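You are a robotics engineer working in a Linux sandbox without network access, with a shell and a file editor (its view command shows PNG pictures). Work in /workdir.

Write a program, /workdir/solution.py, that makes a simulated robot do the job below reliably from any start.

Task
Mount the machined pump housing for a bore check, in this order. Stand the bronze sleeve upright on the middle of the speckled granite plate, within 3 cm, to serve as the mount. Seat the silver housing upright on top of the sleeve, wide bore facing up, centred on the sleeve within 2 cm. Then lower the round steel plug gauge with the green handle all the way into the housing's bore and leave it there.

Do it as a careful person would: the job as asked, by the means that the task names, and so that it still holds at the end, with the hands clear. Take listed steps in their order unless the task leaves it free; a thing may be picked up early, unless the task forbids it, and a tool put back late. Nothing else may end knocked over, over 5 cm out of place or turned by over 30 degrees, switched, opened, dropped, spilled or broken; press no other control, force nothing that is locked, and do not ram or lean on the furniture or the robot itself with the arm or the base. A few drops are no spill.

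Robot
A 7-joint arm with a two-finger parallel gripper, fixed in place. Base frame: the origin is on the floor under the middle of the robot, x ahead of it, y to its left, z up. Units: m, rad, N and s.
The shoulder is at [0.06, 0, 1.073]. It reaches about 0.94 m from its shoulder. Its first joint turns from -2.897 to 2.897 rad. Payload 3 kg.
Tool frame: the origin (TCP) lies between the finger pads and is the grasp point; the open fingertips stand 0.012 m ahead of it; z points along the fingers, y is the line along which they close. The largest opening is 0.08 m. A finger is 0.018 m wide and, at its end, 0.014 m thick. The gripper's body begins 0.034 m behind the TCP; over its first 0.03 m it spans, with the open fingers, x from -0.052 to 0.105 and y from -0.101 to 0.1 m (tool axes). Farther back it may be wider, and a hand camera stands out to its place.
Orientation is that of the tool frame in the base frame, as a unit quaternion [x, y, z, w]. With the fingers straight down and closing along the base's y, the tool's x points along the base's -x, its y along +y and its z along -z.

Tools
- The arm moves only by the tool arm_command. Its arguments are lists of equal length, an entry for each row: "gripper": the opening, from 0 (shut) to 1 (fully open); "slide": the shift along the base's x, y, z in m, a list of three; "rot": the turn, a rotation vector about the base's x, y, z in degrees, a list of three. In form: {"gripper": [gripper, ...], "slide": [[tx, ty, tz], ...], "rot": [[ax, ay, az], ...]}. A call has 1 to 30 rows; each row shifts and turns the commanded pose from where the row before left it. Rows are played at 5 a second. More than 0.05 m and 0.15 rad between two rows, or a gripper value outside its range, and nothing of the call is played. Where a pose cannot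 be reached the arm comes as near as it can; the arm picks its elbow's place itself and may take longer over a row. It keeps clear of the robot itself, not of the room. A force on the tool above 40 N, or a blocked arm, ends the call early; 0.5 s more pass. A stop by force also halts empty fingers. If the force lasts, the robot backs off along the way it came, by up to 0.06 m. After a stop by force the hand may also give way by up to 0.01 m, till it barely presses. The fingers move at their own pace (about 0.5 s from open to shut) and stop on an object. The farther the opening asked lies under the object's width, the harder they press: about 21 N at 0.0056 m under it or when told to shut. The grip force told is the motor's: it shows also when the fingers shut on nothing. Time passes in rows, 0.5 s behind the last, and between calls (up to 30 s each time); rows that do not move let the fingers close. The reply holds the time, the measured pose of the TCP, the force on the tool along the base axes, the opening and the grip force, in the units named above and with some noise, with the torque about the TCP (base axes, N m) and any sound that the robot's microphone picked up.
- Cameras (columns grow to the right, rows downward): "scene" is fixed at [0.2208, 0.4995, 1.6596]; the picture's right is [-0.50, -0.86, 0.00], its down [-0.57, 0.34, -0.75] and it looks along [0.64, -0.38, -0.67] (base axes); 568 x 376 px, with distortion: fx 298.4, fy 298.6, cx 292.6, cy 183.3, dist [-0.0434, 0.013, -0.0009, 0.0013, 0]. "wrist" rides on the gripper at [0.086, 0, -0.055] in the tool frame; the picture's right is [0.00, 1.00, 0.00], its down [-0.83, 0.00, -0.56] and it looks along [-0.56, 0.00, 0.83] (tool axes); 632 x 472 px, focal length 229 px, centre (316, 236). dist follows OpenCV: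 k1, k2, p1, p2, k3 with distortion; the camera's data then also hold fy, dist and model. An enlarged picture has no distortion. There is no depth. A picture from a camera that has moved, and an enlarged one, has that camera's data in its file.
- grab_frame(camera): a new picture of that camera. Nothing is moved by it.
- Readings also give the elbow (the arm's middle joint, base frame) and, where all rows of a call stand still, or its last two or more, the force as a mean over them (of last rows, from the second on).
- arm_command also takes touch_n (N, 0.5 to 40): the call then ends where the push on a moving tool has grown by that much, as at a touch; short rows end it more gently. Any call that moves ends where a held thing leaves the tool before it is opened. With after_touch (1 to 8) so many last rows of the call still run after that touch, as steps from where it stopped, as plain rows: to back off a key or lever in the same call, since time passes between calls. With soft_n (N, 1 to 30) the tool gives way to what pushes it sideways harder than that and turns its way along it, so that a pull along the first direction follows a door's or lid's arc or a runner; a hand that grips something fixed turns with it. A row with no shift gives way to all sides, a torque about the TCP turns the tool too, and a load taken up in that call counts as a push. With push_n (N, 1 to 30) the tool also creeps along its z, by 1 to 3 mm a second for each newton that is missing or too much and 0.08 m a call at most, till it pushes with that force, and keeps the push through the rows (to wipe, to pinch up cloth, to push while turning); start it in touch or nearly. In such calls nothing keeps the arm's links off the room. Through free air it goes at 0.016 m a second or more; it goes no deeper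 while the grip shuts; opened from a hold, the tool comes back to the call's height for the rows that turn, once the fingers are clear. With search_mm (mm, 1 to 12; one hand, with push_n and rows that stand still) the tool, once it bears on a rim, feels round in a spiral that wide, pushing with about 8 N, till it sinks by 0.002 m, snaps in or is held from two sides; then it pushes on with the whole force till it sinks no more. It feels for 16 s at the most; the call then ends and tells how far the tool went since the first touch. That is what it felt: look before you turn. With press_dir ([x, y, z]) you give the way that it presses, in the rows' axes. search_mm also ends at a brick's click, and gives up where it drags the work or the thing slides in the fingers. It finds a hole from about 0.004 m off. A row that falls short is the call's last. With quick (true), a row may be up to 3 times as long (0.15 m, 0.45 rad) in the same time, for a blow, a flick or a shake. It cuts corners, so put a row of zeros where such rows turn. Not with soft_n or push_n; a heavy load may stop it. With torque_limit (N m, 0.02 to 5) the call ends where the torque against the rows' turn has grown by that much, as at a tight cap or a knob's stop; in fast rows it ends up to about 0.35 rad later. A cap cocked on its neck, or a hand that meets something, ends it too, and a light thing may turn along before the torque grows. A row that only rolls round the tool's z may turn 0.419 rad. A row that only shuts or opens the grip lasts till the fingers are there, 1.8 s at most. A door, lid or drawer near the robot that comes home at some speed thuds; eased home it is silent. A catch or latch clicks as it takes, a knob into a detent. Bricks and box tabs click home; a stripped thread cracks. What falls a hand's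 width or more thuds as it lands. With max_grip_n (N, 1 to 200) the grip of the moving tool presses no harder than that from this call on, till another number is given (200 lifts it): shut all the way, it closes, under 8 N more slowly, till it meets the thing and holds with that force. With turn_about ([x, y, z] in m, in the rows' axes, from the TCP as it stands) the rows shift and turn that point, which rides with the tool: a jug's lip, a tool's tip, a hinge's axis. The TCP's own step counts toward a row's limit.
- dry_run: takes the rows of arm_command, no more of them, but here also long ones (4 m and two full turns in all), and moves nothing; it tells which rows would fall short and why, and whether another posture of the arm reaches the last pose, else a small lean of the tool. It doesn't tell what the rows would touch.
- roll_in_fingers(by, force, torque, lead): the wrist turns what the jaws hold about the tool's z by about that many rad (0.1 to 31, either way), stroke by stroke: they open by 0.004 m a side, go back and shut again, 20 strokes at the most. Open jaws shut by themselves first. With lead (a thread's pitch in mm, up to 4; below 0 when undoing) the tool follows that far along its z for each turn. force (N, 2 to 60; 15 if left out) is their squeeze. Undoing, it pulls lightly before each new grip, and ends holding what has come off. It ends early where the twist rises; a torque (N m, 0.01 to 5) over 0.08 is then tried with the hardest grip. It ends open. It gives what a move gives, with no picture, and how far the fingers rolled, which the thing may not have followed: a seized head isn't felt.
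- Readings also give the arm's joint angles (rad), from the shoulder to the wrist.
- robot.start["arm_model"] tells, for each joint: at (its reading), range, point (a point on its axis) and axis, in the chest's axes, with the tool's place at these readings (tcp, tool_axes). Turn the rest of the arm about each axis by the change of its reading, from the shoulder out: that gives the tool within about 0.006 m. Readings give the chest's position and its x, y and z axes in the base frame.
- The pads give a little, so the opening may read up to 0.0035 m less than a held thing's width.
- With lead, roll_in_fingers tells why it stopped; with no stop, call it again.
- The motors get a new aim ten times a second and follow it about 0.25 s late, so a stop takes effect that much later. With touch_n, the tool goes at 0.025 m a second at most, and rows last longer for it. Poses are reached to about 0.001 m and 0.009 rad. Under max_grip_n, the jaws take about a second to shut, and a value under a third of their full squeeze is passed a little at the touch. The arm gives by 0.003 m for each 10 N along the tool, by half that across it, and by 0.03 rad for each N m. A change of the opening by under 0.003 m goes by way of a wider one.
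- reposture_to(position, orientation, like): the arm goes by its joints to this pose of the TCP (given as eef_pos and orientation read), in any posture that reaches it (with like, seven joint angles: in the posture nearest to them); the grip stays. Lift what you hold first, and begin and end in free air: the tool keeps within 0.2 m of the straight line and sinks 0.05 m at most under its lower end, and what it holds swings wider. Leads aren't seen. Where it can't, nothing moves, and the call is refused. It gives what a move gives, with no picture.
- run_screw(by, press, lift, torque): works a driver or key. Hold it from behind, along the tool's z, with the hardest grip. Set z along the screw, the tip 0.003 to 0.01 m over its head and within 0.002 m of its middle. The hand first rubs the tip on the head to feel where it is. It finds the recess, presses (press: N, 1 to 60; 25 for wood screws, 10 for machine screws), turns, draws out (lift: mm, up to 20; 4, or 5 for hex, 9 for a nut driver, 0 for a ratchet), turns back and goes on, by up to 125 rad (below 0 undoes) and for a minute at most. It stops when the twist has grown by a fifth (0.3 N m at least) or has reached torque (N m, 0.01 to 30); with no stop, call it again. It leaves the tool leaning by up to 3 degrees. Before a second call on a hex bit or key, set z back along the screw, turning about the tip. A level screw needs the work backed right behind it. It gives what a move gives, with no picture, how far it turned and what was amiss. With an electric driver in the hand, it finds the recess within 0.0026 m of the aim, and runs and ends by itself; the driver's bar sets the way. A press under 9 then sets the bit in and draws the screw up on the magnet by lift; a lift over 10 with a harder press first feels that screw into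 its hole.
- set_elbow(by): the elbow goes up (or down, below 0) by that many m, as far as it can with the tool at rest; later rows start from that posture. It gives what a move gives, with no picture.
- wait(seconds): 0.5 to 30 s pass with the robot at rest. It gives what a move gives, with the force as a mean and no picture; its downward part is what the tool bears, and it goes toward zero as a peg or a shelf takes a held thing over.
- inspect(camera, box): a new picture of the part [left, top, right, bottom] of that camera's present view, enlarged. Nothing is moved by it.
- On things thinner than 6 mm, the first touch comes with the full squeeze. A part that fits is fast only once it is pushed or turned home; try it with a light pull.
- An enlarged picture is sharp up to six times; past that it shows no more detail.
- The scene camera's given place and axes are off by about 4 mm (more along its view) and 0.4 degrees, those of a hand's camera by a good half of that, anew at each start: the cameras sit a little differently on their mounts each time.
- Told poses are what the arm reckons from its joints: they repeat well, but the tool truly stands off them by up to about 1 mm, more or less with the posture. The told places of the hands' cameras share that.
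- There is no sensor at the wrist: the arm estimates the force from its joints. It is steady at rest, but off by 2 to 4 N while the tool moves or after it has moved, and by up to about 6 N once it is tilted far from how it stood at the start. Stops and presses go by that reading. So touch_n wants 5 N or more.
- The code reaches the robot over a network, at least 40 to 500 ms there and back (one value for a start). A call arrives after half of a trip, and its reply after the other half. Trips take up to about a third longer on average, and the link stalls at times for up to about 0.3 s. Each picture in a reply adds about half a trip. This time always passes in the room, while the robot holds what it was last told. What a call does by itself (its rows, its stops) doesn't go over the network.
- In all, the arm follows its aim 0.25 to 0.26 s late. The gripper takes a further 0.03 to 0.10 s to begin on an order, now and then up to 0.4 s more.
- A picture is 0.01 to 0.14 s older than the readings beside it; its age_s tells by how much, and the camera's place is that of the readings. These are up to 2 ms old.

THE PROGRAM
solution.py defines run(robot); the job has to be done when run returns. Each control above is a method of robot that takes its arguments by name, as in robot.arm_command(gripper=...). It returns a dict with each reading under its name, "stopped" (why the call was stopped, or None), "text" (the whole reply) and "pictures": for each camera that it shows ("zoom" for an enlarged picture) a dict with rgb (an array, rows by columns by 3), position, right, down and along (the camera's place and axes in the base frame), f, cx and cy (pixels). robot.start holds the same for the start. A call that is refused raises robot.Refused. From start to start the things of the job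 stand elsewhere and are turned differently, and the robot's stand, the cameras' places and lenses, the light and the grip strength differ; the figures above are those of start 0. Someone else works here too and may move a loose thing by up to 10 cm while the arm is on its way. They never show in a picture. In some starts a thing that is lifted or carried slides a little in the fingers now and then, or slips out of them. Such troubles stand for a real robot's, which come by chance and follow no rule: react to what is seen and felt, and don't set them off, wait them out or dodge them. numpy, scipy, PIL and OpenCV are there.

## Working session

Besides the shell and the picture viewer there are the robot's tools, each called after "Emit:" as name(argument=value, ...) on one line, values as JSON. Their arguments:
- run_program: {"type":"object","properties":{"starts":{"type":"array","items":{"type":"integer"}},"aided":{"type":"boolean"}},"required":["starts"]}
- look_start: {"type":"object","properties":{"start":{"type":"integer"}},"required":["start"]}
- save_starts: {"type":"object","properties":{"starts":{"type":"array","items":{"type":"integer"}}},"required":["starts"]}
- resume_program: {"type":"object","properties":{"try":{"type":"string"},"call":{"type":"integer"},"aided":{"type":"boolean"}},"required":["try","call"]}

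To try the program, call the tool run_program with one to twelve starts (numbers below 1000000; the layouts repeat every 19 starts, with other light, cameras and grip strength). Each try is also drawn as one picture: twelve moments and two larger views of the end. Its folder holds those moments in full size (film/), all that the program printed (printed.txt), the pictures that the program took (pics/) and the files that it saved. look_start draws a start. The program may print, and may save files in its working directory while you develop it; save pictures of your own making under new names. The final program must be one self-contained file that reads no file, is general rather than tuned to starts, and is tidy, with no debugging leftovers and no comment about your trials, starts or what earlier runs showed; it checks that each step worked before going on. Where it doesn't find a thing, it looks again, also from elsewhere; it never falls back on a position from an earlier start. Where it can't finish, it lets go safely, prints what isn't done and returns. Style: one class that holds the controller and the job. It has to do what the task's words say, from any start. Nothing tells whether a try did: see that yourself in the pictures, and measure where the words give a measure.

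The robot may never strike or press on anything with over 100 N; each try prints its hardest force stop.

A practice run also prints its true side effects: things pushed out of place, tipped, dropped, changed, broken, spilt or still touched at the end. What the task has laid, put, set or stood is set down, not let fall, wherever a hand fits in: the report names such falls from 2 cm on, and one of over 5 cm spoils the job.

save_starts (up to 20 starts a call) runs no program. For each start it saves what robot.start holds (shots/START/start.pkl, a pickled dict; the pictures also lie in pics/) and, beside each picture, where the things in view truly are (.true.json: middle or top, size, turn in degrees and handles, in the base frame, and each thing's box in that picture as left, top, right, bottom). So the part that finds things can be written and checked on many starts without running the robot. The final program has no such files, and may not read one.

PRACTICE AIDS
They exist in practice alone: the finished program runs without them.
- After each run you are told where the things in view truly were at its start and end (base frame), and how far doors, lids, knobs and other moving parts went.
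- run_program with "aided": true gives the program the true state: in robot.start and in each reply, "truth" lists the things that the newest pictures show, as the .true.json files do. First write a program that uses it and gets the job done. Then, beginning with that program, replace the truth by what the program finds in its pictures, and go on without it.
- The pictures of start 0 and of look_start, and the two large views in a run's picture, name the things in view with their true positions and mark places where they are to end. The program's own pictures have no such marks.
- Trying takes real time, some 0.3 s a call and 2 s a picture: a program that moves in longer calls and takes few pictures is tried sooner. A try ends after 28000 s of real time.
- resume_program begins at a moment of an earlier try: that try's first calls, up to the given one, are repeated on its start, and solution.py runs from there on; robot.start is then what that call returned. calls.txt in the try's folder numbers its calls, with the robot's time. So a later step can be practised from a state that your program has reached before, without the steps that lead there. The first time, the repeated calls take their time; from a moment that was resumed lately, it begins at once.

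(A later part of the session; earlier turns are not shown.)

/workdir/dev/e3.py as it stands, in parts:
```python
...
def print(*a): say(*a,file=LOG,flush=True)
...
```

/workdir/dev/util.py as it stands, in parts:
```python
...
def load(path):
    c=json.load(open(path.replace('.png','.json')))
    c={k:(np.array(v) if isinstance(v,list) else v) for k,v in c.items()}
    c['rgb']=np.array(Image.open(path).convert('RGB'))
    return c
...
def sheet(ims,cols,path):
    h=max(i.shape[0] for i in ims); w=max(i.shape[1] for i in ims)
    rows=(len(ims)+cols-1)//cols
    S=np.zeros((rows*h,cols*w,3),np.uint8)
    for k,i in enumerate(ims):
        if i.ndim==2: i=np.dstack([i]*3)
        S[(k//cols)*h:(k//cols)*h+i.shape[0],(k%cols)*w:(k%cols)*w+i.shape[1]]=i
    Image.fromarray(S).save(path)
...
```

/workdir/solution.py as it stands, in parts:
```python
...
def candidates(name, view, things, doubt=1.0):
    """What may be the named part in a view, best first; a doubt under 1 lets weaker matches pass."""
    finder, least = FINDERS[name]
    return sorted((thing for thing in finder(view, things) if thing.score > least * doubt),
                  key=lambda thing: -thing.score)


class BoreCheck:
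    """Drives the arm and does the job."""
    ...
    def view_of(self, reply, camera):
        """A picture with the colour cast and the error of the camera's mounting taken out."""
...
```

Emit:
run_program(starts=[43,50,51,52,53,55,56,62,57,58,59,60])

```text
start 43: the program ran to its end; ended at 116 s after 72 calls; force stops 0; side effects: none; picture: runs/019_start43/film.png
truly, at the start (base frame, m): bronze sleeve middle [0.421, 0.47, 0.927], turned 125.0 degrees; granite surface plate middle [0.631, 0.266, 0.925], turned 152.0 degrees; machined pump housing middle [0.576, 0.543, 0.944], turned 149.0 degrees; plug gauge middle [0.455, 0.725, 0.962], turned 136.0 degrees; No 2 housing's bore top [0.576, 0.54, 0.934], turned 173.0 degrees
truly, at the end (base frame, m): bronze sleeve middle [0.633, 0.266, 0.977], turned 97.0 degrees; granite surface plate middle [0.631, 0.266, 0.925], turned 152.0 degrees; machined pump housing middle [0.634, 0.268, 1.048], turned 151.0 degrees; plug gauge middle [0.634, 0.265, 1.102], turned 93.0 degrees
depth 0.0028088599230999822
depth 0.05200885992309989
Done: the sleeve stands on the middle of the plate
Done: the housing is seated on the sleeve
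Done: the gauge is all the way in the bore

start 50: the program ran to its end; ended at 152 s after 91 calls; force stops 0; side effects: none; picture: runs/019_start50/film.png
truly, at the start (base frame, m): bronze sleeve middle [0.433, 0.274, 0.927], turned 1.0 degrees; granite surface plate middle [0.658, 0.176, 0.925], turned -137.0 degrees; machined pump housing middle [0.507, 0.407, 0.944], turned -137.0 degrees; plug gauge middle [0.415, 0.575, 0.962], turned 50.0 degrees; No 2 housing's bore top [0.509, 0.406, 0.934], turned -113.0 degrees
truly, at the end (base frame, m): bronze sleeve middle [0.659, 0.183, 0.977], turned -19.0 degrees; granite surface plate middle [0.658, 0.176, 0.925], turned -137.0 degrees; machined pump housing middle [0.659, 0.185, 1.048], turned 152.0 degrees; plug gauge middle [0.659, 0.182, 1.102], turned -6.0 degrees
truly, parts that move: parts scale tare button slides from 0 (shut) to 2 (open) mm: -0 at the start, -0 to -0 on the way, -0 at the end
Setback: the housing slipped out of the fingers [0.5233 0.4777 1.0838]
depth 0.01244609214184611
depth 0.051646092141846234
Done: the sleeve stands on the middle of the plate
Done: the housing is seated on the sleeve
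Done: the gauge is all the way in the bore

start 51: the program ran to its end; ended at 119 s after 71 calls; force stops 0; side effects: none; picture: runs/019_start51/film.png
truly, at the start (base frame, m): bronze sleeve middle [0.324, 0.581, 0.927], turned -102.0 degrees; granite surface plate middle [0.724, 0.265, 0.925], turned -72.0 degrees; machined pump housing middle [0.451, 0.443, 0.944], turned 141.0 degrees; plug gauge middle [0.373, 0.731, 0.962], turned 150.0 degrees; No 2 housing's bore top [0.45, 0.441, 0.934], turned 165.0 degrees
truly, at the end (base frame, m): bronze sleeve middle [0.724, 0.26, 0.977], turned -131.0 degrees; granite surface plate middle [0.724, 0.265, 0.925], turned -72.0 degrees; machined pump housing middle [0.725, 0.263, 1.048], turned 148.0 degrees; plug gauge middle [0.724, 0.26, 1.102], turned 90.0 degrees; No 2 housing's bore top [0.724, 0.26, 1.038], turned 172.0 degrees
truly, parts that move: parts scale tare button slides from 0 (shut) to 2 (open) mm: -0 at the start, -0 to -0 on the way, -0 at the end
depth -2.09317203461179e-05
depth 0.052079068279653695
Done: the sleeve stands on the middle of the plate
Done: the housing is seated on the sleeve
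Done: the gauge is all the way in the bore

start 52: the program ran to its end; ended at 175 s after 92 calls; force stops 0; side effects: none; picture: runs/019_start52/film.png
truly, at the start (base frame, m): bronze sleeve middle [0.461, 0.28, 0.927], turned 19.0 degrees; granite surface plate middle [0.75, 0.277, 0.925], turned -26.0 degrees; machined pump housing middle [0.48, 0.697, 0.944], turned -70.0 degrees; plug gauge middle [0.345, 0.624, 0.962], turned -132.0 degrees; No 2 housing's bore top [0.482, 0.699, 0.934], turned -46.0 degrees; parts scale tare button middle [0.102, 0.704, 0.919], slid to -0.0 (shut 0.0, open 0.002); blotted card middle [0.212, 0.636, 0.9], its own corners [[0.14, 0.654, 0.9], [0.23, 0.565, 0.9], [0.284, 0.618, 0.9], [0.194, 0.708, 0.9]], 100% lying open; parts scale middle [0.124, 0.803, 0.909], turned -45.0 degrees
truly, at the end (base frame, m): bronze sleeve middle [0.747, 0.279, 0.977], turned 6.0 degrees; granite surface plate middle [0.75, 0.277, 0.925], turned -26.0 degrees; machined pump housing middle [0.745, 0.278, 1.048], turned -112.0 degrees; plug gauge middle [0.748, 0.278, 1.102], turned 179.0 degrees
truly, parts that move: parts scale tare button slides from 0 (shut) to 2 (open) mm: -0 at the start, -0 to -0 on the way, -0 at the end
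Setback: the gauge slipped out of the fingers [0.5356 0.4826 1.0482]
depth 0.018872615277975013
depth 0.05197261527797514
Done: the sleeve stands on the middle of the plate
Done: the housing is seated on the sleeve
Done: the gauge is all the way in the bore

start 53: the program ran to its end; ended at 136 s after 72 calls; force stops 0; side effects: none; picture: runs/019_start53/film.png
truly, at the start (base frame, m): bronze sleeve middle [0.391, 0.346, 0.927], turned -130.0 degrees; granite surface plate middle [0.721, 0.264, 0.925], turned -163.0 degrees; machined pump housing middle [0.379, 0.666, 0.944], turned 162.0 degrees; plug gauge middle [0.32, 0.472, 0.962], turned 25.0 degrees; No 2 housing's bore top [0.379, 0.663, 0.934], turned -174.0 degrees
truly, at the end (base frame, m): bronze sleeve middle [0.717, 0.266, 0.977], turned -154.0 degrees; granite surface plate middle [0.721, 0.264, 0.925], turned -163.0 degrees; machined pump housing middle [0.719, 0.268, 1.048], turned 149.0 degrees; plug gauge middle [0.719, 0.265, 1.102], turned 0.0 degrees
truly, parts that move: parts scale tare button slides from 0 (shut) to 2 (open) mm: -0 at the start, -0 to -0 on the way, -0 at the end
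depth 0.007409706919162096
depth 0.05220970691916205
Done: the sleeve stands on the middle of the plate
Done: the housing is seated on the sleeve
Done: the gauge is all the way in the bore

start 55: the program ran to its end; ended at 122 s after 82 calls; force stops 0; side effects: none; picture: runs/019_start55/film.png
truly, at the start (base frame, m): bronze sleeve middle [0.554, 0.406, 0.927], turned 67.0 degrees; granite surface plate middle [0.747, 0.233, 0.925], turned -52.0 degrees; machined pump housing middle [0.605, 0.555, 0.944], turned -32.0 degrees; plug gauge middle [0.435, 0.45, 0.962], turned -1.0 degrees; No 2 housing's bore top [0.606, 0.558, 0.934], turned -8.0 degrees; blotted card middle [0.177, 0.601, 0.9], its own corners [[0.105, 0.619, 0.9], [0.195, 0.529, 0.9], [0.248, 0.583, 0.9], [0.159, 0.673, 0.9]], 100% lying open; parts scale tare button middle [0.074, 0.675, 0.919], slid to -0.0 (shut 0.0, open 0.002)
truly, at the end (base frame, m): bronze sleeve middle [0.75, 0.231, 0.977], turned 16.0 degrees; granite surface plate middle [0.747, 0.233, 0.925], turned -52.0 degrees; machined pump housing middle [0.748, 0.228, 1.048], turned -35.0 degrees; plug gauge middle [0.749, 0.231, 1.102], turned -49.0 degrees; No 2 housing's bore top [0.749, 0.231, 1.038], turned -11.0 degrees
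truly, parts that move: parts scale tare button slides from 0 (shut) to 2 (open) mm: -0 at the start, -0 to -0 on the way, -0 at the end
Setback: the gauge slipped out of the fingers [0.5023 0.4162 1.0477]
depth 0.010995069918502187
depth 0.052095069918502324
Done: the sleeve stands on the middle of the plate
Done: the housing is seated on the sleeve
Done: the gauge is all the way in the bore

start 56: the program ran to its end; ended at 109 s after 75 calls; force stops 0; side effects: none; picture: runs/019_start56/film.png
truly, at the start (base frame, m): bronze sleeve middle [0.447, 0.29, 0.927], turned -163.0 degrees; granite surface plate middle [0.718, 0.341, 0.925], turned -159.0 degrees; machined pump housing middle [0.548, 0.583, 0.944], turned -11.0 degrees; plug gauge middle [0.36, 0.542, 0.962], turned 33.0 degrees; No 2 housing's bore top [0.547, 0.586, 0.934], turned 13.0 degrees
truly, at the end (base frame, m): bronze sleeve middle [0.719, 0.339, 0.977], turned -173.0 degrees; granite surface plate middle [0.718, 0.341, 0.925], turned -159.0 degrees; machined pump housing middle [0.718, 0.337, 1.048], turned -29.0 degrees; plug gauge middle [0.718, 0.34, 1.102], turned 4.0 degrees
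truly, parts that move: parts scale tare button slides from 0 (shut) to 2 (open) mm: -0 at the start, -0 to -0 on the way, -0 at the end
depth 0.011215384423381547
depth 0.05171538442338175
Done: the sleeve stands on the middle of the plate
Done: the housing is seated on the sleeve
Done: the gauge is all the way in the bore

start 62: the program ran to its end; ended at 112 s after 69 calls; force stops 0; side effects: none; picture: runs/019_start62/film.png
truly, at the start (base frame, m): bronze sleeve middle [0.421, 0.47, 0.927], turned 125.0 degrees; granite surface plate middle [0.631, 0.266, 0.925], turned 152.0 degrees; machined pump housing middle [0.576, 0.543, 0.944], turned 149.0 degrees; plug gauge middle [0.455, 0.725, 0.962], turned 136.0 degrees
truly, at the end (base frame, m): bronze sleeve middle [0.636, 0.261, 0.977], turned 97.0 degrees; granite surface plate middle [0.631, 0.266, 0.925], turned 152.0 degrees; machined pump housing middle [0.638, 0.262, 1.048], turned 149.0 degrees; plug gauge middle [0.638, 0.259, 1.102], turned 91.0 degrees
truly, parts that move: parts scale tare button slides from 0 (shut) to 2 (open) mm: -0 at the start, -0 to -0 on the way, -0 at the end
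depth 0.0005003827336671485
depth 0.05210038273366724
Done: the sleeve stands on the middle of the plate
Done: the housing is seated on the sleeve
Done: the gauge is all the way in the bore

start 57: the program ran to its end; ended at 116 s after 73 calls; force stops 0; side effects: none; picture: runs/019_start57/film.png
truly, at the start (base frame, m): bronze sleeve middle [0.512, -0.065, 0.927], turned 178.0 degrees; granite surface plate middle [0.793, -0.259, 0.925], turned -119.0 degrees; machined pump housing middle [0.841, 0.024, 0.944], turned -73.0 degrees; plug gauge middle [0.698, 0.247, 0.962], turned -26.0 degrees
truly, at the end (base frame, m): bronze sleeve middle [0.791, -0.254, 0.977], turned 167.0 degrees; granite surface plate middle [0.793, -0.259, 0.925], turned -119.0 degrees; machined pump housing middle [0.79, -0.255, 1.048], turned -73.0 degrees; plug gauge middle [0.792, -0.253, 1.102], turned -87.0 degrees
truly, parts that move: parts scale tare button slides from 0 (shut) to 2 (open) mm: -0 at the start, -0 to -0 on the way, -0 at the end
depth 0.00014830437133594998
depth 0.05204830437133601
Done: the sleeve stands on the middle of the plate
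Done: the housing is seated on the sleeve
Done: the gauge is all the way in the bore

start 58: the program ran to its end; ended at 122 s after 70 calls; force stops 0; side effects: none; picture: runs/019_start58/film.png
truly, at the start (base frame, m): bronze sleeve middle [0.525, -0.072, 0.927], turned -51.0 degrees; granite surface plate middle [0.773, -0.197, 0.925], turned 92.0 degrees; machined pump housing middle [0.893, 0.146, 0.944], turned -65.0 degrees; plug gauge middle [0.641, 0.186, 0.962], turned 169.0 degrees; No 2 housing's bore top [0.895, 0.148, 0.934], turned -41.0 degrees
truly, at the end (base frame, m): bronze sleeve middle [0.769, -0.199, 0.977], turned -57.0 degrees; granite surface plate middle [0.773, -0.197, 0.925], turned 92.0 degrees; machined pump housing middle [0.769, -0.201, 1.048], turned -69.0 degrees; plug gauge middle [0.771, -0.199, 1.102], turned 142.0 degrees
truly, parts that move: parts scale tare button slides from 0 (shut) to 2 (open) mm: -0 at the start, -0 to -0 on the way, -0 at the end
depth 0.024381345088729356
depth 0.051881345088729214
Done: the sleeve stands on the middle of the plate
Done: the housing is seated on the sleeve
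Done: the gauge is all the way in the bore

start 59: the program ran to its end; ended at 114 s after 68 calls; force stops 0; side effects: none; picture: runs/019_start59/film.png
truly, at the start (base frame, m): bronze sleeve middle [0.441, 0.398, 0.927], turned -48.0 degrees; granite surface plate middle [0.672, 0.257, 0.925], turned 22.0 degrees; machined pump housing middle [0.583, 0.575, 0.944], turned -54.0 degrees; plug gauge middle [0.361, 0.658, 0.962], turned 116.0 degrees; No 2 housing's bore top [0.585, 0.578, 0.934], turned -30.0 degrees; blotted card middle [0.177, 0.601, 0.9], its own corners [[0.105, 0.619, 0.9], [0.195, 0.529, 0.9], [0.249, 0.583, 0.9], [0.159, 0.673, 0.9]], 100% lying open; parts scale tare button middle [0.101, 0.732, 0.919], slid to -0.0 (shut 0.0, open 0.002); inspection card middle [0.36, 0.814, 0.901], turned -135.0 degrees; parts scale middle [0.123, 0.832, 0.909], turned -45.0 degrees
truly, at the end (base frame, m): bronze sleeve middle [0.671, 0.256, 0.977], turned -71.0 degrees; granite surface plate middle [0.672, 0.257, 0.925], turned 22.0 degrees; machined pump housing middle [0.669, 0.257, 1.048], turned -111.0 degrees; plug gauge middle [0.672, 0.257, 1.102], turned 90.0 degrees
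truly, parts that move: parts scale tare button slides from 0 (shut) to 2 (open) mm: -0 at the start, -0 to -0 on the way, -0 at the end
depth 0.05211338224498707
Done: the sleeve stands on the middle of the plate
Done: the housing is seated on the sleeve
Done: the gauge is all the way in the bore

start 60: the program ran to its end; ended at 119 s after 81 calls; force stops 0; side effects: none; picture: runs/019_start60/film.png
truly, at the start (base frame, m): bronze sleeve middle [0.249, 0.356, 0.927], turned -179.0 degrees; granite surface plate middle [0.629, 0.12, 0.925], turned -51.0 degrees; machined pump housing middle [0.59, 0.477, 0.944], turned 8.0 degrees; plug gauge middle [0.43, 0.389, 0.962], turned -73.0 degrees; No 2 housing's bore top [0.588, 0.479, 0.934], turned 32.0 degrees; blotted card middle [0.141, 0.566, 0.9], its own corners [[0.07, 0.584, 0.9], [0.159, 0.494, 0.9], [0.213, 0.548, 0.9], [0.123, 0.637, 0.9]], 100% lying open; parts scale tare button middle [0.028, 0.629, 0.919], slid to -0.0 (shut 0.0, open 0.002); parts scale middle [0.05, 0.729, 0.909], turned -45.0 degrees
truly, at the end (base frame, m): bronze sleeve middle [0.631, 0.124, 0.977], turned 130.0 degrees; granite surface plate middle [0.629, 0.12, 0.925], turned -51.0 degrees; machined pump housing middle [0.631, 0.122, 1.048], turned -32.0 degrees; plug gauge middle [0.632, 0.125, 1.102], turned -101.0 degrees; No 2 housing's bore top [0.632, 0.125, 1.038], turned -8.0 degrees
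truly, parts that move: parts scale tare button slides from 0 (shut) to 2 (open) mm: -0 at the start, -0 to -0 on the way, -0 at the end
depth 0.01637838610515341
depth 0.052078386105153474
Done: the sleeve stands on the middle of the plate
Done: the housing is seated on the sleeve
Done: the gauge is all the way in the bore
```

View /workdir/runs/019_start50/film.png

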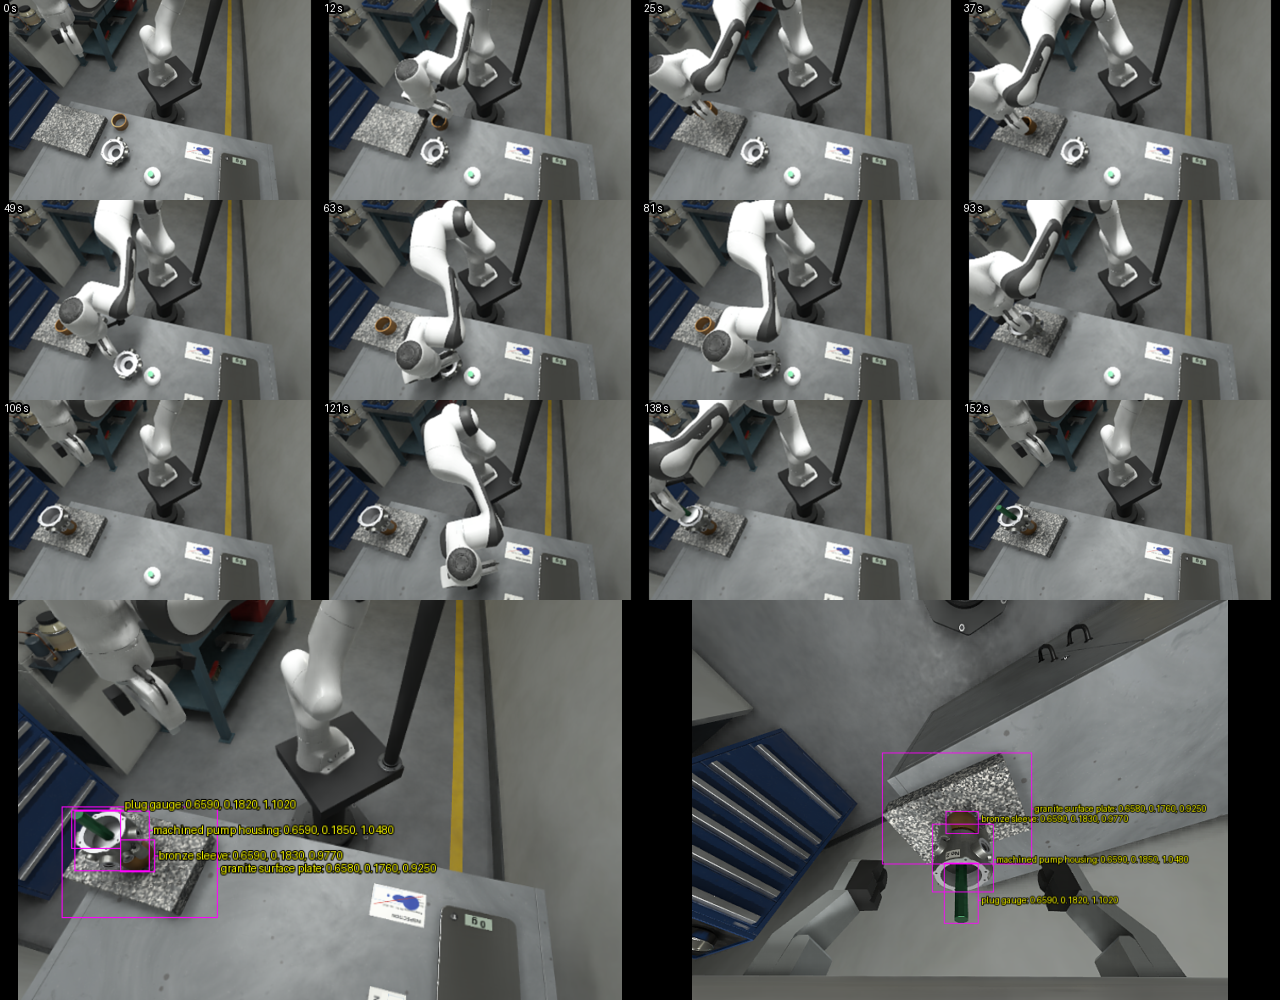

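```bash
cd /workdir && for s in 50 52 55; do echo "== $s"; awk '{printf "%s:%s:%s ",$1,$2,substr($4,1,3)}' runs/019_start$s/calls.txt; echo; done
```

```text
== 50
1:1.6:arm 2:1.9:gra 3:2.9:ins 4:3.9:ins 5:6.4:arm 6:6.7:gra 7:7.0:ins 8:9.5:arm 9:9.7:gra 10:10.2:ins 11:11.8:arm 12:15.0:arm 13:15.2:gra 14:16.3:arm 15:19.0:arm 16:20.6:arm 17:25.3:arm 18:25.5:gra 19:29.6:arm 20:31.7:arm 21:33.2:arm 22:34.5:arm 23:35.8:arm 24:37.3:arm 25:40.1:arm 26:40.3:gra 27:40.8:ins 28:44.0:arm 29:44.3:gra 30:44.8:ins 31:47.5:arm 32:49.4:arm 33:49.6:gra 34:52.6:arm 35:52.8:gra 36:53.4:ins 37:56.7:arm 38:58.5:arm 39:58.8:gra 40:60.0:arm 41:62.7:arm 42:64.3:arm 43:66.5:arm 44:67.8:arm 45:71.3:arm 46:71.6:gra 47:72.1:ins 48:75.6:arm 49:75.8:gra 50:76.4:ins 51:78.5:arm 52:80.4:arm 53:80.7:gra 54:81.8:arm 55:84.6:arm 56:86.1:arm 57:92.6:arm 58:92.9:gra 59:93.2:ins 60:96.7:arm 61:98.9:arm 62:100.6:arm 63:102.1:arm 64:103.6:arm 65:106.0:arm 66:106.2:gra 67:106.7:ins 68:110.6:arm 69:110.9:gra 70:111.2:ins 71:113.5:arm 72:114.4:arm 73:114.6:gra 74:115.7:arm 75:118.7:arm 76:120.6:arm 77:120.8:gra 78:127.7:arm 79:128.8:arm 80:129.1:gra 81:130.2:ins 82:134.0:arm 83:137.8:arm 84:139.2:arm 85:139.4:gra 86:145.4:arm 87:146.9:arm 88:148.4:arm 89:150.6:arm 90:150.8:gra 91:151.3:ins 
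== 52
1:3.0:arm 2:3.4:gra 3:4.7:ins 4:6.1:ins 5:6.9:ins 6:9.9:arm 7:10.3:gra 8:11.0:ins 9:12.8:arm 10:16.3:arm 11:16.7:gra 12:18.1:arm 13:21.1:arm 14:22.8:arm 15:27.7:arm 16:28.2:gra 17:32.5:arm 18:34.9:arm 19:36.6:arm 20:38.1:arm 21:39.9:arm 22:41.7:arm 23:44.9:arm 24:45.3:gra 25:46.1:ins 26:50.5:arm 27:50.9:gra 28:51.9:ins 29:54.5:arm 30:56.5:arm 31:57.0:gra 32:59.2:arm 33:59.7:gra 34:60.6:ins 35:63.2:arm 36:65.2:arm 37:65.7:gra 38:67.2:arm 39:70.2:arm 40:72.0:arm 41:78.8:arm 42:79.2:gra 43:79.8:ins 44:83.6:arm 45:85.9:arm 46:88.0:arm 47:90.2:arm 48:92.0:arm 49:94.5:arm 50:95.0:gra 51:95.9:ins 52:100.2:arm 53:100.6:gra 54:101.4:ins 55:104.0:arm 56:105.2:arm 57:105.6:gra 58:107.0:arm 59:110.1:arm 60:112.0:arm 61:112.5:gra 62:117.2:arm 63:118.8:arm 64:121.7:arm 65:122.2:gra 66:123.0:ins 67:127.4:arm 68:127.8:gra 69:128.5:ins 70:131.0:arm 71:131.5:gra 72:132.2:ins 73:134.8:arm 74:135.9:arm 75:136.3:gra 76:137.7:arm 77:140.9:arm 78:142.7:arm 79:143.2:gra 80:149.9:arm 81:150.4:gra 82:151.7:ins 83:155.9:arm 84:160.6:arm 85:162.1:arm 86:162.5:gra 87:167.3:arm 88:169.1:arm 89:170.9:arm 90:173.3:arm 91:173.7:gra 92:174.5:ins 
== 55
1:2.7:arm 2:2.8:gra 3:3.5:ins 4:4.4:ins 5:4.6:ins 6:7.0:arm 7:7.1:gra 8:7.2:ins 9:9.2:arm 10:12.2:arm 11:12.3:gra 12:13.1:arm 13:15.6:arm 14:17.0:arm 15:23.6:arm 16:23.6:gra 17:27.4:arm 18:29.3:arm 19:30.6:arm 20:32.0:arm 21:33.3:arm 22:36.0:arm 23:36.1:gra 24:36.3:ins 25:39.7:arm 26:39.8:gra 27:40.1:ins 28:42.3:arm 29:43.9:arm 30:44.0:gra 31:44.9:arm 32:47.5:arm 33:48.9:arm 34:55.4:arm 35:55.5:gra 36:55.6:ins 37:58.8:arm 38:60.8:arm 39:62.3:arm 40:63.7:arm 41:65.0:arm 42:67.2:arm 43:67.2:gra 44:67.5:ins 45:70.4:arm 46:70.5:gra 47:70.6:ins 48:72.6:arm 49:73.4:arm 50:73.4:gra 51:74.2:arm 52:76.9:arm 53:78.5:arm 54:78.5:gra 55:81.2:arm 56:82.4:arm 57:85.1:arm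 58:85.1:gra 59:85.4:ins 60:88.3:arm 61:88.4:gra 62:88.6:ins 63:90.7:arm 64:91.4:arm 65:91.5:gra 66:92.3:arm 67:95.0:arm 68:96.4:arm 69:96.4:gra 70:102.4:arm 71:102.5:gra 72:103.2:ins 73:106.8:arm 74:110.6:arm 75:111.8:arm 76:111.8:gra 77:117.0:arm 78:118.3:arm 79:119.7:arm 80:121.6:arm 81:121.7:gra 82:121.9:ins 
```

Emit:
run_program(starts=[100,101,102,103,104,105,106,107,108,109,110,111])

```text
start 100: the program ran to its end; ended at 150 s after 105 calls; force stops 0; side effects: none; picture: runs/020_start100/film.png
truly, at the start (base frame, m): bronze sleeve middle [0.421, 0.47, 0.927], turned 125.0 degrees; granite surface plate middle [0.631, 0.266, 0.925], turned 152.0 degrees; machined pump housing middle [0.576, 0.543, 0.944], turned 149.0 degrees; plug gauge middle [0.455, 0.725, 0.962], turned 136.0 degrees
truly, at the end (base frame, m): bronze sleeve middle [0.632, 0.265, 0.977], turned 98.0 degrees; granite surface plate middle [0.631, 0.266, 0.925], turned 152.0 degrees; machined pump housing middle [0.631, 0.267, 1.048], turned 152.0 degrees; plug gauge middle [0.631, 0.264, 1.102], turned 93.0 degrees
Setback: the gauge slipped out of the fingers [0.5511 0.405  1.1878]
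Setback: the gauge slipped out of the fingers [0.5216 0.4388 1.1205]
depth 0.007555815914818131
depth 0.05235581591481808
Done: the sleeve stands on the middle of the plate
Done: the housing is seated on the sleeve
Done: the gauge is all the way in the bore

start 101: the program ran to its end; ended at 108 s after 70 calls; force stops 0; side effects: none; picture: runs/020_start101/film.png
truly, at the start (base frame, m): bronze sleeve middle [0.364, 0.342, 0.927], turned 168.0 degrees; granite surface plate middle [0.723, 0.272, 0.925], turned 146.0 degrees; machined pump housing middle [0.467, 0.521, 0.944], turned -6.0 degrees; plug gauge middle [0.26, 0.465, 0.962], turned -26.0 degrees; blotted card middle [0.177, 0.601, 0.9], its own corners [[0.105, 0.619, 0.9], [0.195, 0.529, 0.9], [0.248, 0.583, 0.9], [0.159, 0.673, 0.9]], 100% lying open; parts scale tare button middle [0.083, 0.684, 0.919], slid to -0.0 (shut 0.0, open 0.002); parts scale middle [0.105, 0.784, 0.909], turned -45.0 degrees; inspection card middle [0.342, 0.767, 0.901], turned -135.0 degrees
truly, at the end (base frame, m): bronze sleeve middle [0.72, 0.27, 0.977], turned 141.0 degrees; granite surface plate middle [0.723, 0.272, 0.925], turned 146.0 degrees; machined pump housing middle [0.718, 0.269, 1.048], turned -33.0 degrees; plug gauge middle [0.719, 0.272, 1.102], turned -90.0 degrees; No 2 housing's bore top [0.719, 0.272, 1.038], turned -9.0 degrees
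truly, parts that move: parts scale tare button slides from 0 (shut) to 2 (open) mm: -0 at the start, -0 to -0 on the way, -0 at the end
depth 0.0526129137145146
Done: the sleeve stands on the middle of the plate
Done: the housing is seated on the sleeve
Done: the gauge is all the way in the bore

start 102: the program ran to its end; ended at 147 s after 72 calls; force stops 0; side effects: none; picture: runs/020_start102/film.png
truly, at the start (base frame, m): bronze sleeve middle [0.324, 0.468, 0.927], turned -172.0 degrees; granite surface plate middle [0.716, 0.346, 0.925], turned -22.0 degrees; machined pump housing middle [0.495, 0.657, 0.944], turned -165.0 degrees; plug gauge middle [0.28, 0.602, 0.962], turned 33.0 degrees; No 2 housing's bore top [0.496, 0.655, 0.934], turned -141.0 degrees
truly, at the end (base frame, m): bronze sleeve middle [0.717, 0.347, 0.977], turned 155.0 degrees; granite surface plate middle [0.716, 0.346, 0.925], turned -22.0 degrees; machined pump housing middle [0.713, 0.348, 1.048], turned 165.0 degrees; plug gauge middle [0.713, 0.345, 1.102], turned 10.0 degrees
truly, parts that move: parts scale tare button slides from 0 (shut) to 2 (open) mm: -0 at the start, -0 to -0 on the way, -0 at the end
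depth -1.6453326915799593e-05
depth 0.00538354667308405
depth 0.007083546673084085
depth 0.05158354667308407
Done: the sleeve stands on the middle of the plate
Done: the housing is seated on the sleeve
Done: the gauge is all the way in the bore

start 103: the program ran to its end; ended at 139 s after 75 calls; force stops 0; side effects: none; picture: runs/020_start103/film.png
truly, at the start (base frame, m): bronze sleeve middle [0.354, 0.255, 0.927], turned -166.0 degrees; granite surface plate middle [0.632, 0.388, 0.925], turned 60.0 degrees; machined pump housing middle [0.395, 0.613, 0.944], turned 162.0 degrees; plug gauge middle [0.196, 0.414, 0.962], turned 75.0 degrees; No 2 housing's bore top [0.395, 0.61, 0.934], turned -174.0 degrees; parts scale tare button middle [0.037, 0.638, 0.919], slid to -0.0 (shut 0.0, open 0.002); blotted card middle [0.141, 0.566, 0.9], its own corners [[0.07, 0.584, 0.9], [0.159, 0.494, 0.9], [0.213, 0.548, 0.9], [0.123, 0.637, 0.9]], 100% lying open; parts scale middle [0.059, 0.738, 0.909], turned -45.0 degrees
truly, at the end (base frame, m): bronze sleeve middle [0.639, 0.391, 0.977], turned -173.0 degrees; granite surface plate middle [0.632, 0.388, 0.925], turned 60.0 degrees; machined pump housing middle [0.641, 0.392, 1.048], turned 160.0 degrees; plug gauge middle [0.641, 0.389, 1.102], turned 56.0 degrees
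truly, parts that move: parts scale tare button slides from 0 (shut) to 2 (open) mm: -0 at the start, -0 to -0 on the way, -0 at the end
depth 0.011033578888052675
depth 0.051933578888052834
Done: the sleeve stands on the middle of the plate
Done: the housing is seated on the sleeve
Done: the gauge is all the way in the bore

start 104: the program ran to its end; ended at 276 s after 141 calls; force stops 0; side effects: none; picture: runs/020_start104/film.png
truly, at the start (base frame, m): bronze sleeve middle [0.463, 0.39, 0.927], turned -158.0 degrees; granite surface plate middle [0.61, 0.185, 0.925], turned 127.0 degrees; machined pump housing middle [0.524, 0.534, 0.944], turned -60.0 degrees; plug gauge middle [0.3, 0.547, 0.962], turned 177.0 degrees; No 2 housing's bore top [0.526, 0.536, 0.934], turned -36.0 degrees
truly, at the end (base frame, m): bronze sleeve middle [0.615, 0.181, 0.977], turned 176.0 degrees; granite surface plate middle [0.61, 0.185, 0.925], turned 127.0 degrees; machined pump housing middle [0.611, 0.18, 1.048], turned -115.0 degrees; plug gauge middle [0.614, 0.18, 1.102], turned 130.0 degrees
truly, parts that move: parts scale tare button slides from 0 (shut) to 2 (open) mm: -0 at the start, -0 to -0 on the way, -0 at the end
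Setback: the sleeve has left its place [0.5839 0.2169 1.0992]
Setback: the sleeve has left its place [0.584  0.2172 1.0986]
Setback: the sleeve has left its place [0.5843 0.2171 1.099 ]
depth 0.00871005954540216
depth 0.024310059545401996
depth 0.052510059545402
Done: the sleeve stands on the middle of the plate
Done: the housing is seated on the sleeve
Done: the gauge is all the way in the bore

start 105: the program ran to its end; ended at 139 s after 74 calls; force stops 0; side effects: none; picture: runs/020_start105/film.png
truly, at the start (base frame, m): bronze sleeve middle [0.638, 0.41, 0.927], turned -93.0 degrees; granite surface plate middle [0.716, 0.165, 0.925], turned 155.0 degrees; machined pump housing middle [0.527, 0.648, 0.944], turned 166.0 degrees; plug gauge middle [0.463, 0.359, 0.962], turned -32.0 degrees; No 2 housing's bore top [0.528, 0.645, 0.934], turned -170.0 degrees
truly, at the end (base frame, m): bronze sleeve middle [0.723, 0.17, 0.977], turned -114.0 degrees; granite surface plate middle [0.716, 0.165, 0.925], turned 155.0 degrees; machined pump housing middle [0.724, 0.169, 1.048], turned 142.0 degrees; plug gauge middle [0.724, 0.166, 1.102], turned -55.0 degrees
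depth -0.00033648131471286646
depth 0.006663518685287251
depth 0.05166351868528718
Done: the sleeve stands on the middle of the plate
Done: the housing is seated on the sleeve
Done: the gauge is all the way in the bore

start 106: the program ran to its end; ended at 483 s after 340 calls; force stops 0; side effects: none; picture: runs/020_start106/film.png
truly, at the start (base frame, m): bronze sleeve middle [0.393, 0.354, 0.927], turned -81.0 degrees; granite surface plate middle [0.8, 0.361, 0.925], turned 82.0 degrees; machined pump housing middle [0.462, 0.667, 0.944], turned 58.0 degrees; plug gauge middle [0.527, 0.494, 0.962], turned 155.0 degrees; No 2 housing's bore top [0.459, 0.668, 0.934], turned 82.0 degrees; blotted card middle [0.212, 0.636, 0.9], its own corners [[0.14, 0.654, 0.9], [0.23, 0.565, 0.9], [0.284, 0.618, 0.9], [0.194, 0.708, 0.9]], 100% lying open
truly, at the end (base frame, m): bronze sleeve middle [0.795, 0.361, 0.977], turned -102.0 degrees; granite surface plate middle [0.8, 0.361, 0.925], turned 82.0 degrees; machined pump housing middle [0.796, 0.361, 1.048], turned 64.0 degrees; plug gauge middle [0.527, 0.494, 0.962], turned 155.0 degrees; No 2 housing's bore top [0.793, 0.361, 1.038], turned 88.0 degrees
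truly, parts that move: parts scale tare button slides from 0 (shut) to 2 (open) mm: -0 at the start, -0 to -0 on the way, -0 at the end
Setback: the housing slipped out of the fingers [0.4604 0.6857 1.0569]
Setback: the gauge doesn't stay in place [0.5275 0.4929 1.0544]
Setback: the gauge doesn't stay in place [0.5261 0.493  1.0553]
Setback: the gauge doesn't stay in place [0.5265 0.493  1.0553]
Setback: the gauge doesn't stay in place [0.5267 0.4928 1.0544]
Setback: the gauge doesn't stay in place [0.5267 0.4934 1.0541]
Setback: the gauge doesn't stay in place [0.5266 0.4924 1.0554]
Setback: the gauge doesn't stay in place [0.5265 0.4928 1.0541]
Setback: the gauge doesn't stay in place [0.5279 0.4926 1.0547]
Setback: the gauge doesn't stay in place [0.5267 0.4932 1.0551]
Setback: the gauge doesn't stay in place [0.5267 0.4936 1.0557]
Done: the sleeve stands on the middle of the plate
Done: the housing is seated on the sleeve
NOT done: the gauge is all the way in the bore

start 107: the program ran to its end; ended at 128 s after 68 calls; force stops 0; side effects: none; picture: runs/020_start107/film.png
truly, at the start (base frame, m): bronze sleeve middle [0.433, 0.274, 0.927], turned 1.0 degrees; granite surface plate middle [0.658, 0.176, 0.925], turned -137.0 degrees; machined pump housing middle [0.506, 0.407, 0.944], turned -137.0 degrees; plug gauge middle [0.415, 0.575, 0.962], turned 50.0 degrees; No 2 housing's bore top [0.509, 0.406, 0.934], turned -113.0 degrees; blotted card middle [0.177, 0.601, 0.9], its own corners [[0.105, 0.619, 0.9], [0.195, 0.529, 0.9], [0.248, 0.583, 0.9], [0.159, 0.673, 0.9]], 100% lying open
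truly, at the end (base frame, m): bronze sleeve middle [0.661, 0.174, 0.977], turned -20.0 degrees; granite surface plate middle [0.658, 0.176, 0.925], turned -137.0 degrees; machined pump housing middle [0.658, 0.174, 1.048], turned -128.0 degrees; plug gauge middle [0.661, 0.174, 1.102], turned -6.0 degrees
truly, parts that move: parts scale tare button slides from 0 (shut) to 2 (open) mm: -0 at the start, -0 to -0 on the way, -0 at the end
depth 0.0021921442490921983
depth 0.05199214424909204
Done: the sleeve stands on the middle of the plate
Done: the housing is seated on the sleeve
Done: the gauge is all the way in the bore

start 108: the program ran to its end; ended at 163 s after 101 calls; force stops 0; side effects: none; picture: runs/020_start108/film.png
truly, at the start (base frame, m): bronze sleeve middle [0.324, 0.581, 0.927], turned -102.0 degrees; granite surface plate middle [0.724, 0.264, 0.925], turned -72.0 degrees; machined pump housing middle [0.451, 0.443, 0.944], turned 141.0 degrees; plug gauge middle [0.373, 0.73, 0.962], turned 150.0 degrees; No 2 housing's bore top [0.45, 0.441, 0.934], turned 165.0 degrees; blotted card middle [0.212, 0.636, 0.9], its own corners [[0.14, 0.654, 0.9], [0.23, 0.565, 0.9], [0.284, 0.618, 0.9], [0.194, 0.708, 0.9]], 100% lying open; parts scale tare button middle [0.117, 0.787, 0.919], slid to -0.0 (shut 0.0, open 0.002)
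truly, at the end (base frame, m): bronze sleeve middle [0.727, 0.263, 0.977], turned -131.0 degrees; granite surface plate middle [0.724, 0.264, 0.925], turned -72.0 degrees; machined pump housing middle [0.729, 0.264, 1.048], turned 148.0 degrees; plug gauge middle [0.729, 0.262, 1.102], turned 90.0 degrees
truly, parts that move: parts scale tare button slides from 0 (shut) to 2 (open) mm: -0 at the start, -0 to -0 on the way, -0 at the end
Setback: the gauge slipped out of the fingers [0.4086 0.6858 1.0488]
Setback: the gauge slipped out of the fingers [0.4298 0.6555 1.0483]
depth -0.0001960179843396581
depth 0.013003982015660442
depth 0.05140398201566043
Done: the sleeve stands on the middle of the plate
Done: the housing is seated on the sleeve
Done: the gauge is all the way in the bore

start 109: the program ran to its end; ended at 384 s after 168 calls; force stops 0; side effects: none; picture: runs/020_start109/film.png
truly, at the start (base frame, m): bronze sleeve middle [0.461, 0.28, 0.927], turned 19.0 degrees; granite surface plate middle [0.75, 0.277, 0.925], turned -26.0 degrees; machined pump housing middle [0.48, 0.697, 0.944], turned -70.0 degrees; plug gauge middle [0.345, 0.624, 0.962], turned -132.0 degrees; No 2 housing's bore top [0.482, 0.699, 0.934], turned -46.0 degrees; parts scale tare button middle [0.102, 0.704, 0.919], slid to -0.0 (shut 0.0, open 0.002); blotted card middle [0.212, 0.636, 0.9], its own corners [[0.14, 0.654, 0.9], [0.23, 0.565, 0.9], [0.284, 0.618, 0.9], [0.194, 0.708, 0.9]], 100% lying open
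truly, at the end (base frame, m): bronze sleeve middle [0.747, 0.274, 0.977], turned 6.0 degrees; granite surface plate middle [0.75, 0.277, 0.925], turned -26.0 degrees; machined pump housing middle [0.747, 0.28, 1.048], turned -114.0 degrees; plug gauge middle [0.75, 0.279, 1.102], turned 180.0 degrees
truly, parts that move: parts scale tare button slides from 0 (shut) to 2 (open) mm: -0 at the start, -0 to -0 on the way, -0 at the end
Setback: the housing slipped out of the fingers [0.5794 0.5678 1.0149]
Setback: the gauge slipped out of the fingers [0.4241 0.5662 1.0476]
depth 0.0002388139976567949
depth 0.0041388139976568095
depth 0.007738813997656857
depth 0.00843881399765678
depth 0.009138813997656703
depth 0.010238813997656804
depth 0.02393881399765685
Setback: the gauge doesn't go in [0.749  0.2794 1.1402]
Setback: the gauge slipped out of the fingers [0.4459 0.5504 1.0474]
Setback: the gauge slipped out of the fingers [0.6271 0.4187 1.1609]
depth 0.014073742753403451
depth 0.05137374275340334
Done: the sleeve stands on the middle of the plate
Done: the housing is seated on the sleeve
Done: the gauge is all the way in the bore

start 110: the program ran to its end; ended at 136 s after 88 calls; force stops 1, the hardest at 40 N; side effects: none; picture: runs/020_start110/film.png
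truly, at the start (base frame, m): bronze sleeve middle [0.391, 0.346, 0.927], turned -130.0 degrees; granite surface plate middle [0.721, 0.264, 0.925], turned -163.0 degrees; machined pump housing middle [0.379, 0.666, 0.944], turned 162.0 degrees; plug gauge middle [0.32, 0.472, 0.962], turned 25.0 degrees; No 2 housing's bore top [0.379, 0.663, 0.934], turned -174.0 degrees; blotted card middle [0.177, 0.601, 0.9], its own corners [[0.105, 0.619, 0.9], [0.195, 0.529, 0.9], [0.249, 0.583, 0.9], [0.159, 0.673, 0.9]], 100% lying open
truly, at the end (base frame, m): bronze sleeve middle [0.719, 0.259, 0.977], turned -154.0 degrees; granite surface plate middle [0.721, 0.264, 0.925], turned -163.0 degrees; machined pump housing middle [0.718, 0.26, 1.048], turned 157.0 degrees; plug gauge middle [0.718, 0.258, 1.102], turned -2.0 degrees; No 2 housing's bore top [0.718, 0.258, 1.038], turned -179.0 degrees
truly, parts that move: parts scale tare button slides from 0 (shut) to 2 (open) mm: -0 at the start, -0 to -0 on the way, -0 at the end
Setback: the arm was held up with the housing [0.4699 0.5517 1.0324]
Setback while freeing the hand: the housing slipped out of the fingers
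depth 0.013583723744034826
depth 0.051983723744034815
Done: the sleeve stands on the middle of the plate
Done: the housing is seated on the sleeve
Done: the gauge is all the way in the bore

start 111: the program ran to its end; ended at 116 s after 70 calls; force stops 0; side effects: none; picture: runs/020_start111/film.png
truly, at the start (base frame, m): bronze sleeve middle [0.134, 0.462, 0.927], turned -49.0 degrees; granite surface plate middle [0.493, 0.435, 0.925], turned -46.0 degrees; machined pump housing middle [0.448, 0.701, 0.944], turned 54.0 degrees; plug gauge middle [0.153, 0.728, 0.962], turned -18.0 degrees; No 2 housing's bore top [0.445, 0.701, 0.934], turned 78.0 degrees
truly, at the end (base frame, m): bronze sleeve middle [0.495, 0.437, 0.977], turned -85.0 degrees; granite surface plate middle [0.493, 0.435, 0.925], turned -46.0 degrees; machined pump housing middle [0.495, 0.434, 1.048], turned -1.0 degrees; plug gauge middle [0.494, 0.437, 1.102], turned -67.0 degrees
truly, parts that move: parts scale tare button slides from 0 (shut) to 2 (open) mm: -0 at the start, -0 to -0 on the way, -0 at the end
depth 0.0005533368103427527
depth 0.010053336810342817
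depth 0.0514533368103427
Done: the sleeve stands on the middle of the plate
Done: the housing is seated on the sleeve
Done: the gauge is all the way in the bore
```

```bash
cd /workdir && cat > dev/lv.py <<'E'
"""Logged views of a run, calibrated like the program does."""
import sys,glob,os; sys.path[:0]=['/workdir','/workdir/dev']
from solution import *
from util import load,sheet
from PIL import Image
np.set_printoptions(suppress=True,precision=4,linewidth=220)
CAM=np.array([[0,1,0],[-.83,0,-.56],[-.56,0,.83]]); CAM=CAM/np.linalg.norm(CAM,axis=1)[:,None]
def run_views(d):
    c=BoreCheck(SimpleNamespace(start=None,Refused=KeyError)); out={}
    for p in sorted(glob.glob(f'/workdir/runs/{d}/pics/*.png')):
        n,cam=os.path.basename(p)[:-4].split('_')
        if cam=='scene' or n=='000': continue
        pic=load(p)
        if cam=='wrist':
            A=np.array([pic[k] for k in ('right','down','along')])
            R=Rotation.from_matrix(A.T@CAM); pos=pic['position']-R.apply([.086,0,-.055])
            c.reply=dict(eef_pos=pos,orientation=R.as_quat())
            c.gripper=1.0 if len(c.greys)<3 else 0
        v=c.view_of(dict(pictures={cam:pic}),cam); v.rgb=pic['rgb']; v.tcp=c.position; v.cam=cam; v.R=c.rotation
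        out[int(n)]=v
    return out
def P(x,y,yaw): return {'plate':SimpleNamespace(foot=np.array([x,y,.9]),yaw=np.radians(yaw))}
def show(r): return [(t.foot.round(4).tolist(),round(float(t.score),2)) for t in r]
E
cat > dev/t106.py <<'E'
from lv import *
V=run_views('020_start106'); th=P(.8,.361,82); ims=[]
for n,v in V.items():
    if 85<n<125:
        print(n,v.cam,v.tcp,show(candidates('gauge',v,th,.1)))
        if v.cam=='wrist' and len(ims)<4: ims.append(v.rgb)
sheet(ims,2,'/workdir/dev/o.png')
E
cd dev && python3 t106.py
```

```text
86 wrist [0.4961 0.4622 1.1346] [([0.5265, 0.4927, 0.9], 0.95)]
87 zoom [0.4961 0.4622 1.1346] [([0.5267, 0.493, 0.9], 0.94)]
90 wrist [0.5274 0.4938 1.0553] [([0.5198, 0.4874, 0.9], 0.87)]
93 wrist [0.4947 0.4614 1.135 ] [([0.5264, 0.4931, 0.9], 0.93)]
94 zoom [0.4947 0.4614 1.135 ] [([0.5269, 0.4935, 0.9], 0.94)]
97 wrist [0.527  0.4946 1.0542] [([0.5199, 0.4883, 0.9], 0.87)]
100 wrist [0.4954 0.4626 1.1347] [([0.5263, 0.4929, 0.9], 0.96)]
101 zoom [0.4954 0.4626 1.1347] [([0.5266, 0.4933, 0.9], 0.94)]
104 wrist [0.5286 0.4937 1.0545] [([0.5199, 0.4879, 0.9], 0.84)]
108 wrist [0.5972 0.2638 1.2498] [([0.5268, 0.4923, 0.9], 0.93)]
109 zoom [0.5972 0.2638 1.2498] []
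111 wrist [0.4961 0.4622 1.1347] [([0.5265, 0.493, 0.9], 0.92)]
112 zoom [0.4961 0.4622 1.1347] [([0.5269, 0.4934, 0.9], 0.93)]
116 wrist [0.5277 0.4939 1.0541] [([0.5273, 0.4822, 0.9], 0.86)]
118 wrist [0.5034 0.4554 1.1352] [([0.5261, 0.4927, 0.9], 0.95)]
119 zoom [0.5034 0.4554 1.1352] [([0.5266, 0.4931, 0.9], 0.94)]
123 wrist [0.5279 0.4942 1.0543] [([0.5272, 0.483, 0.9], 0.9)]
```

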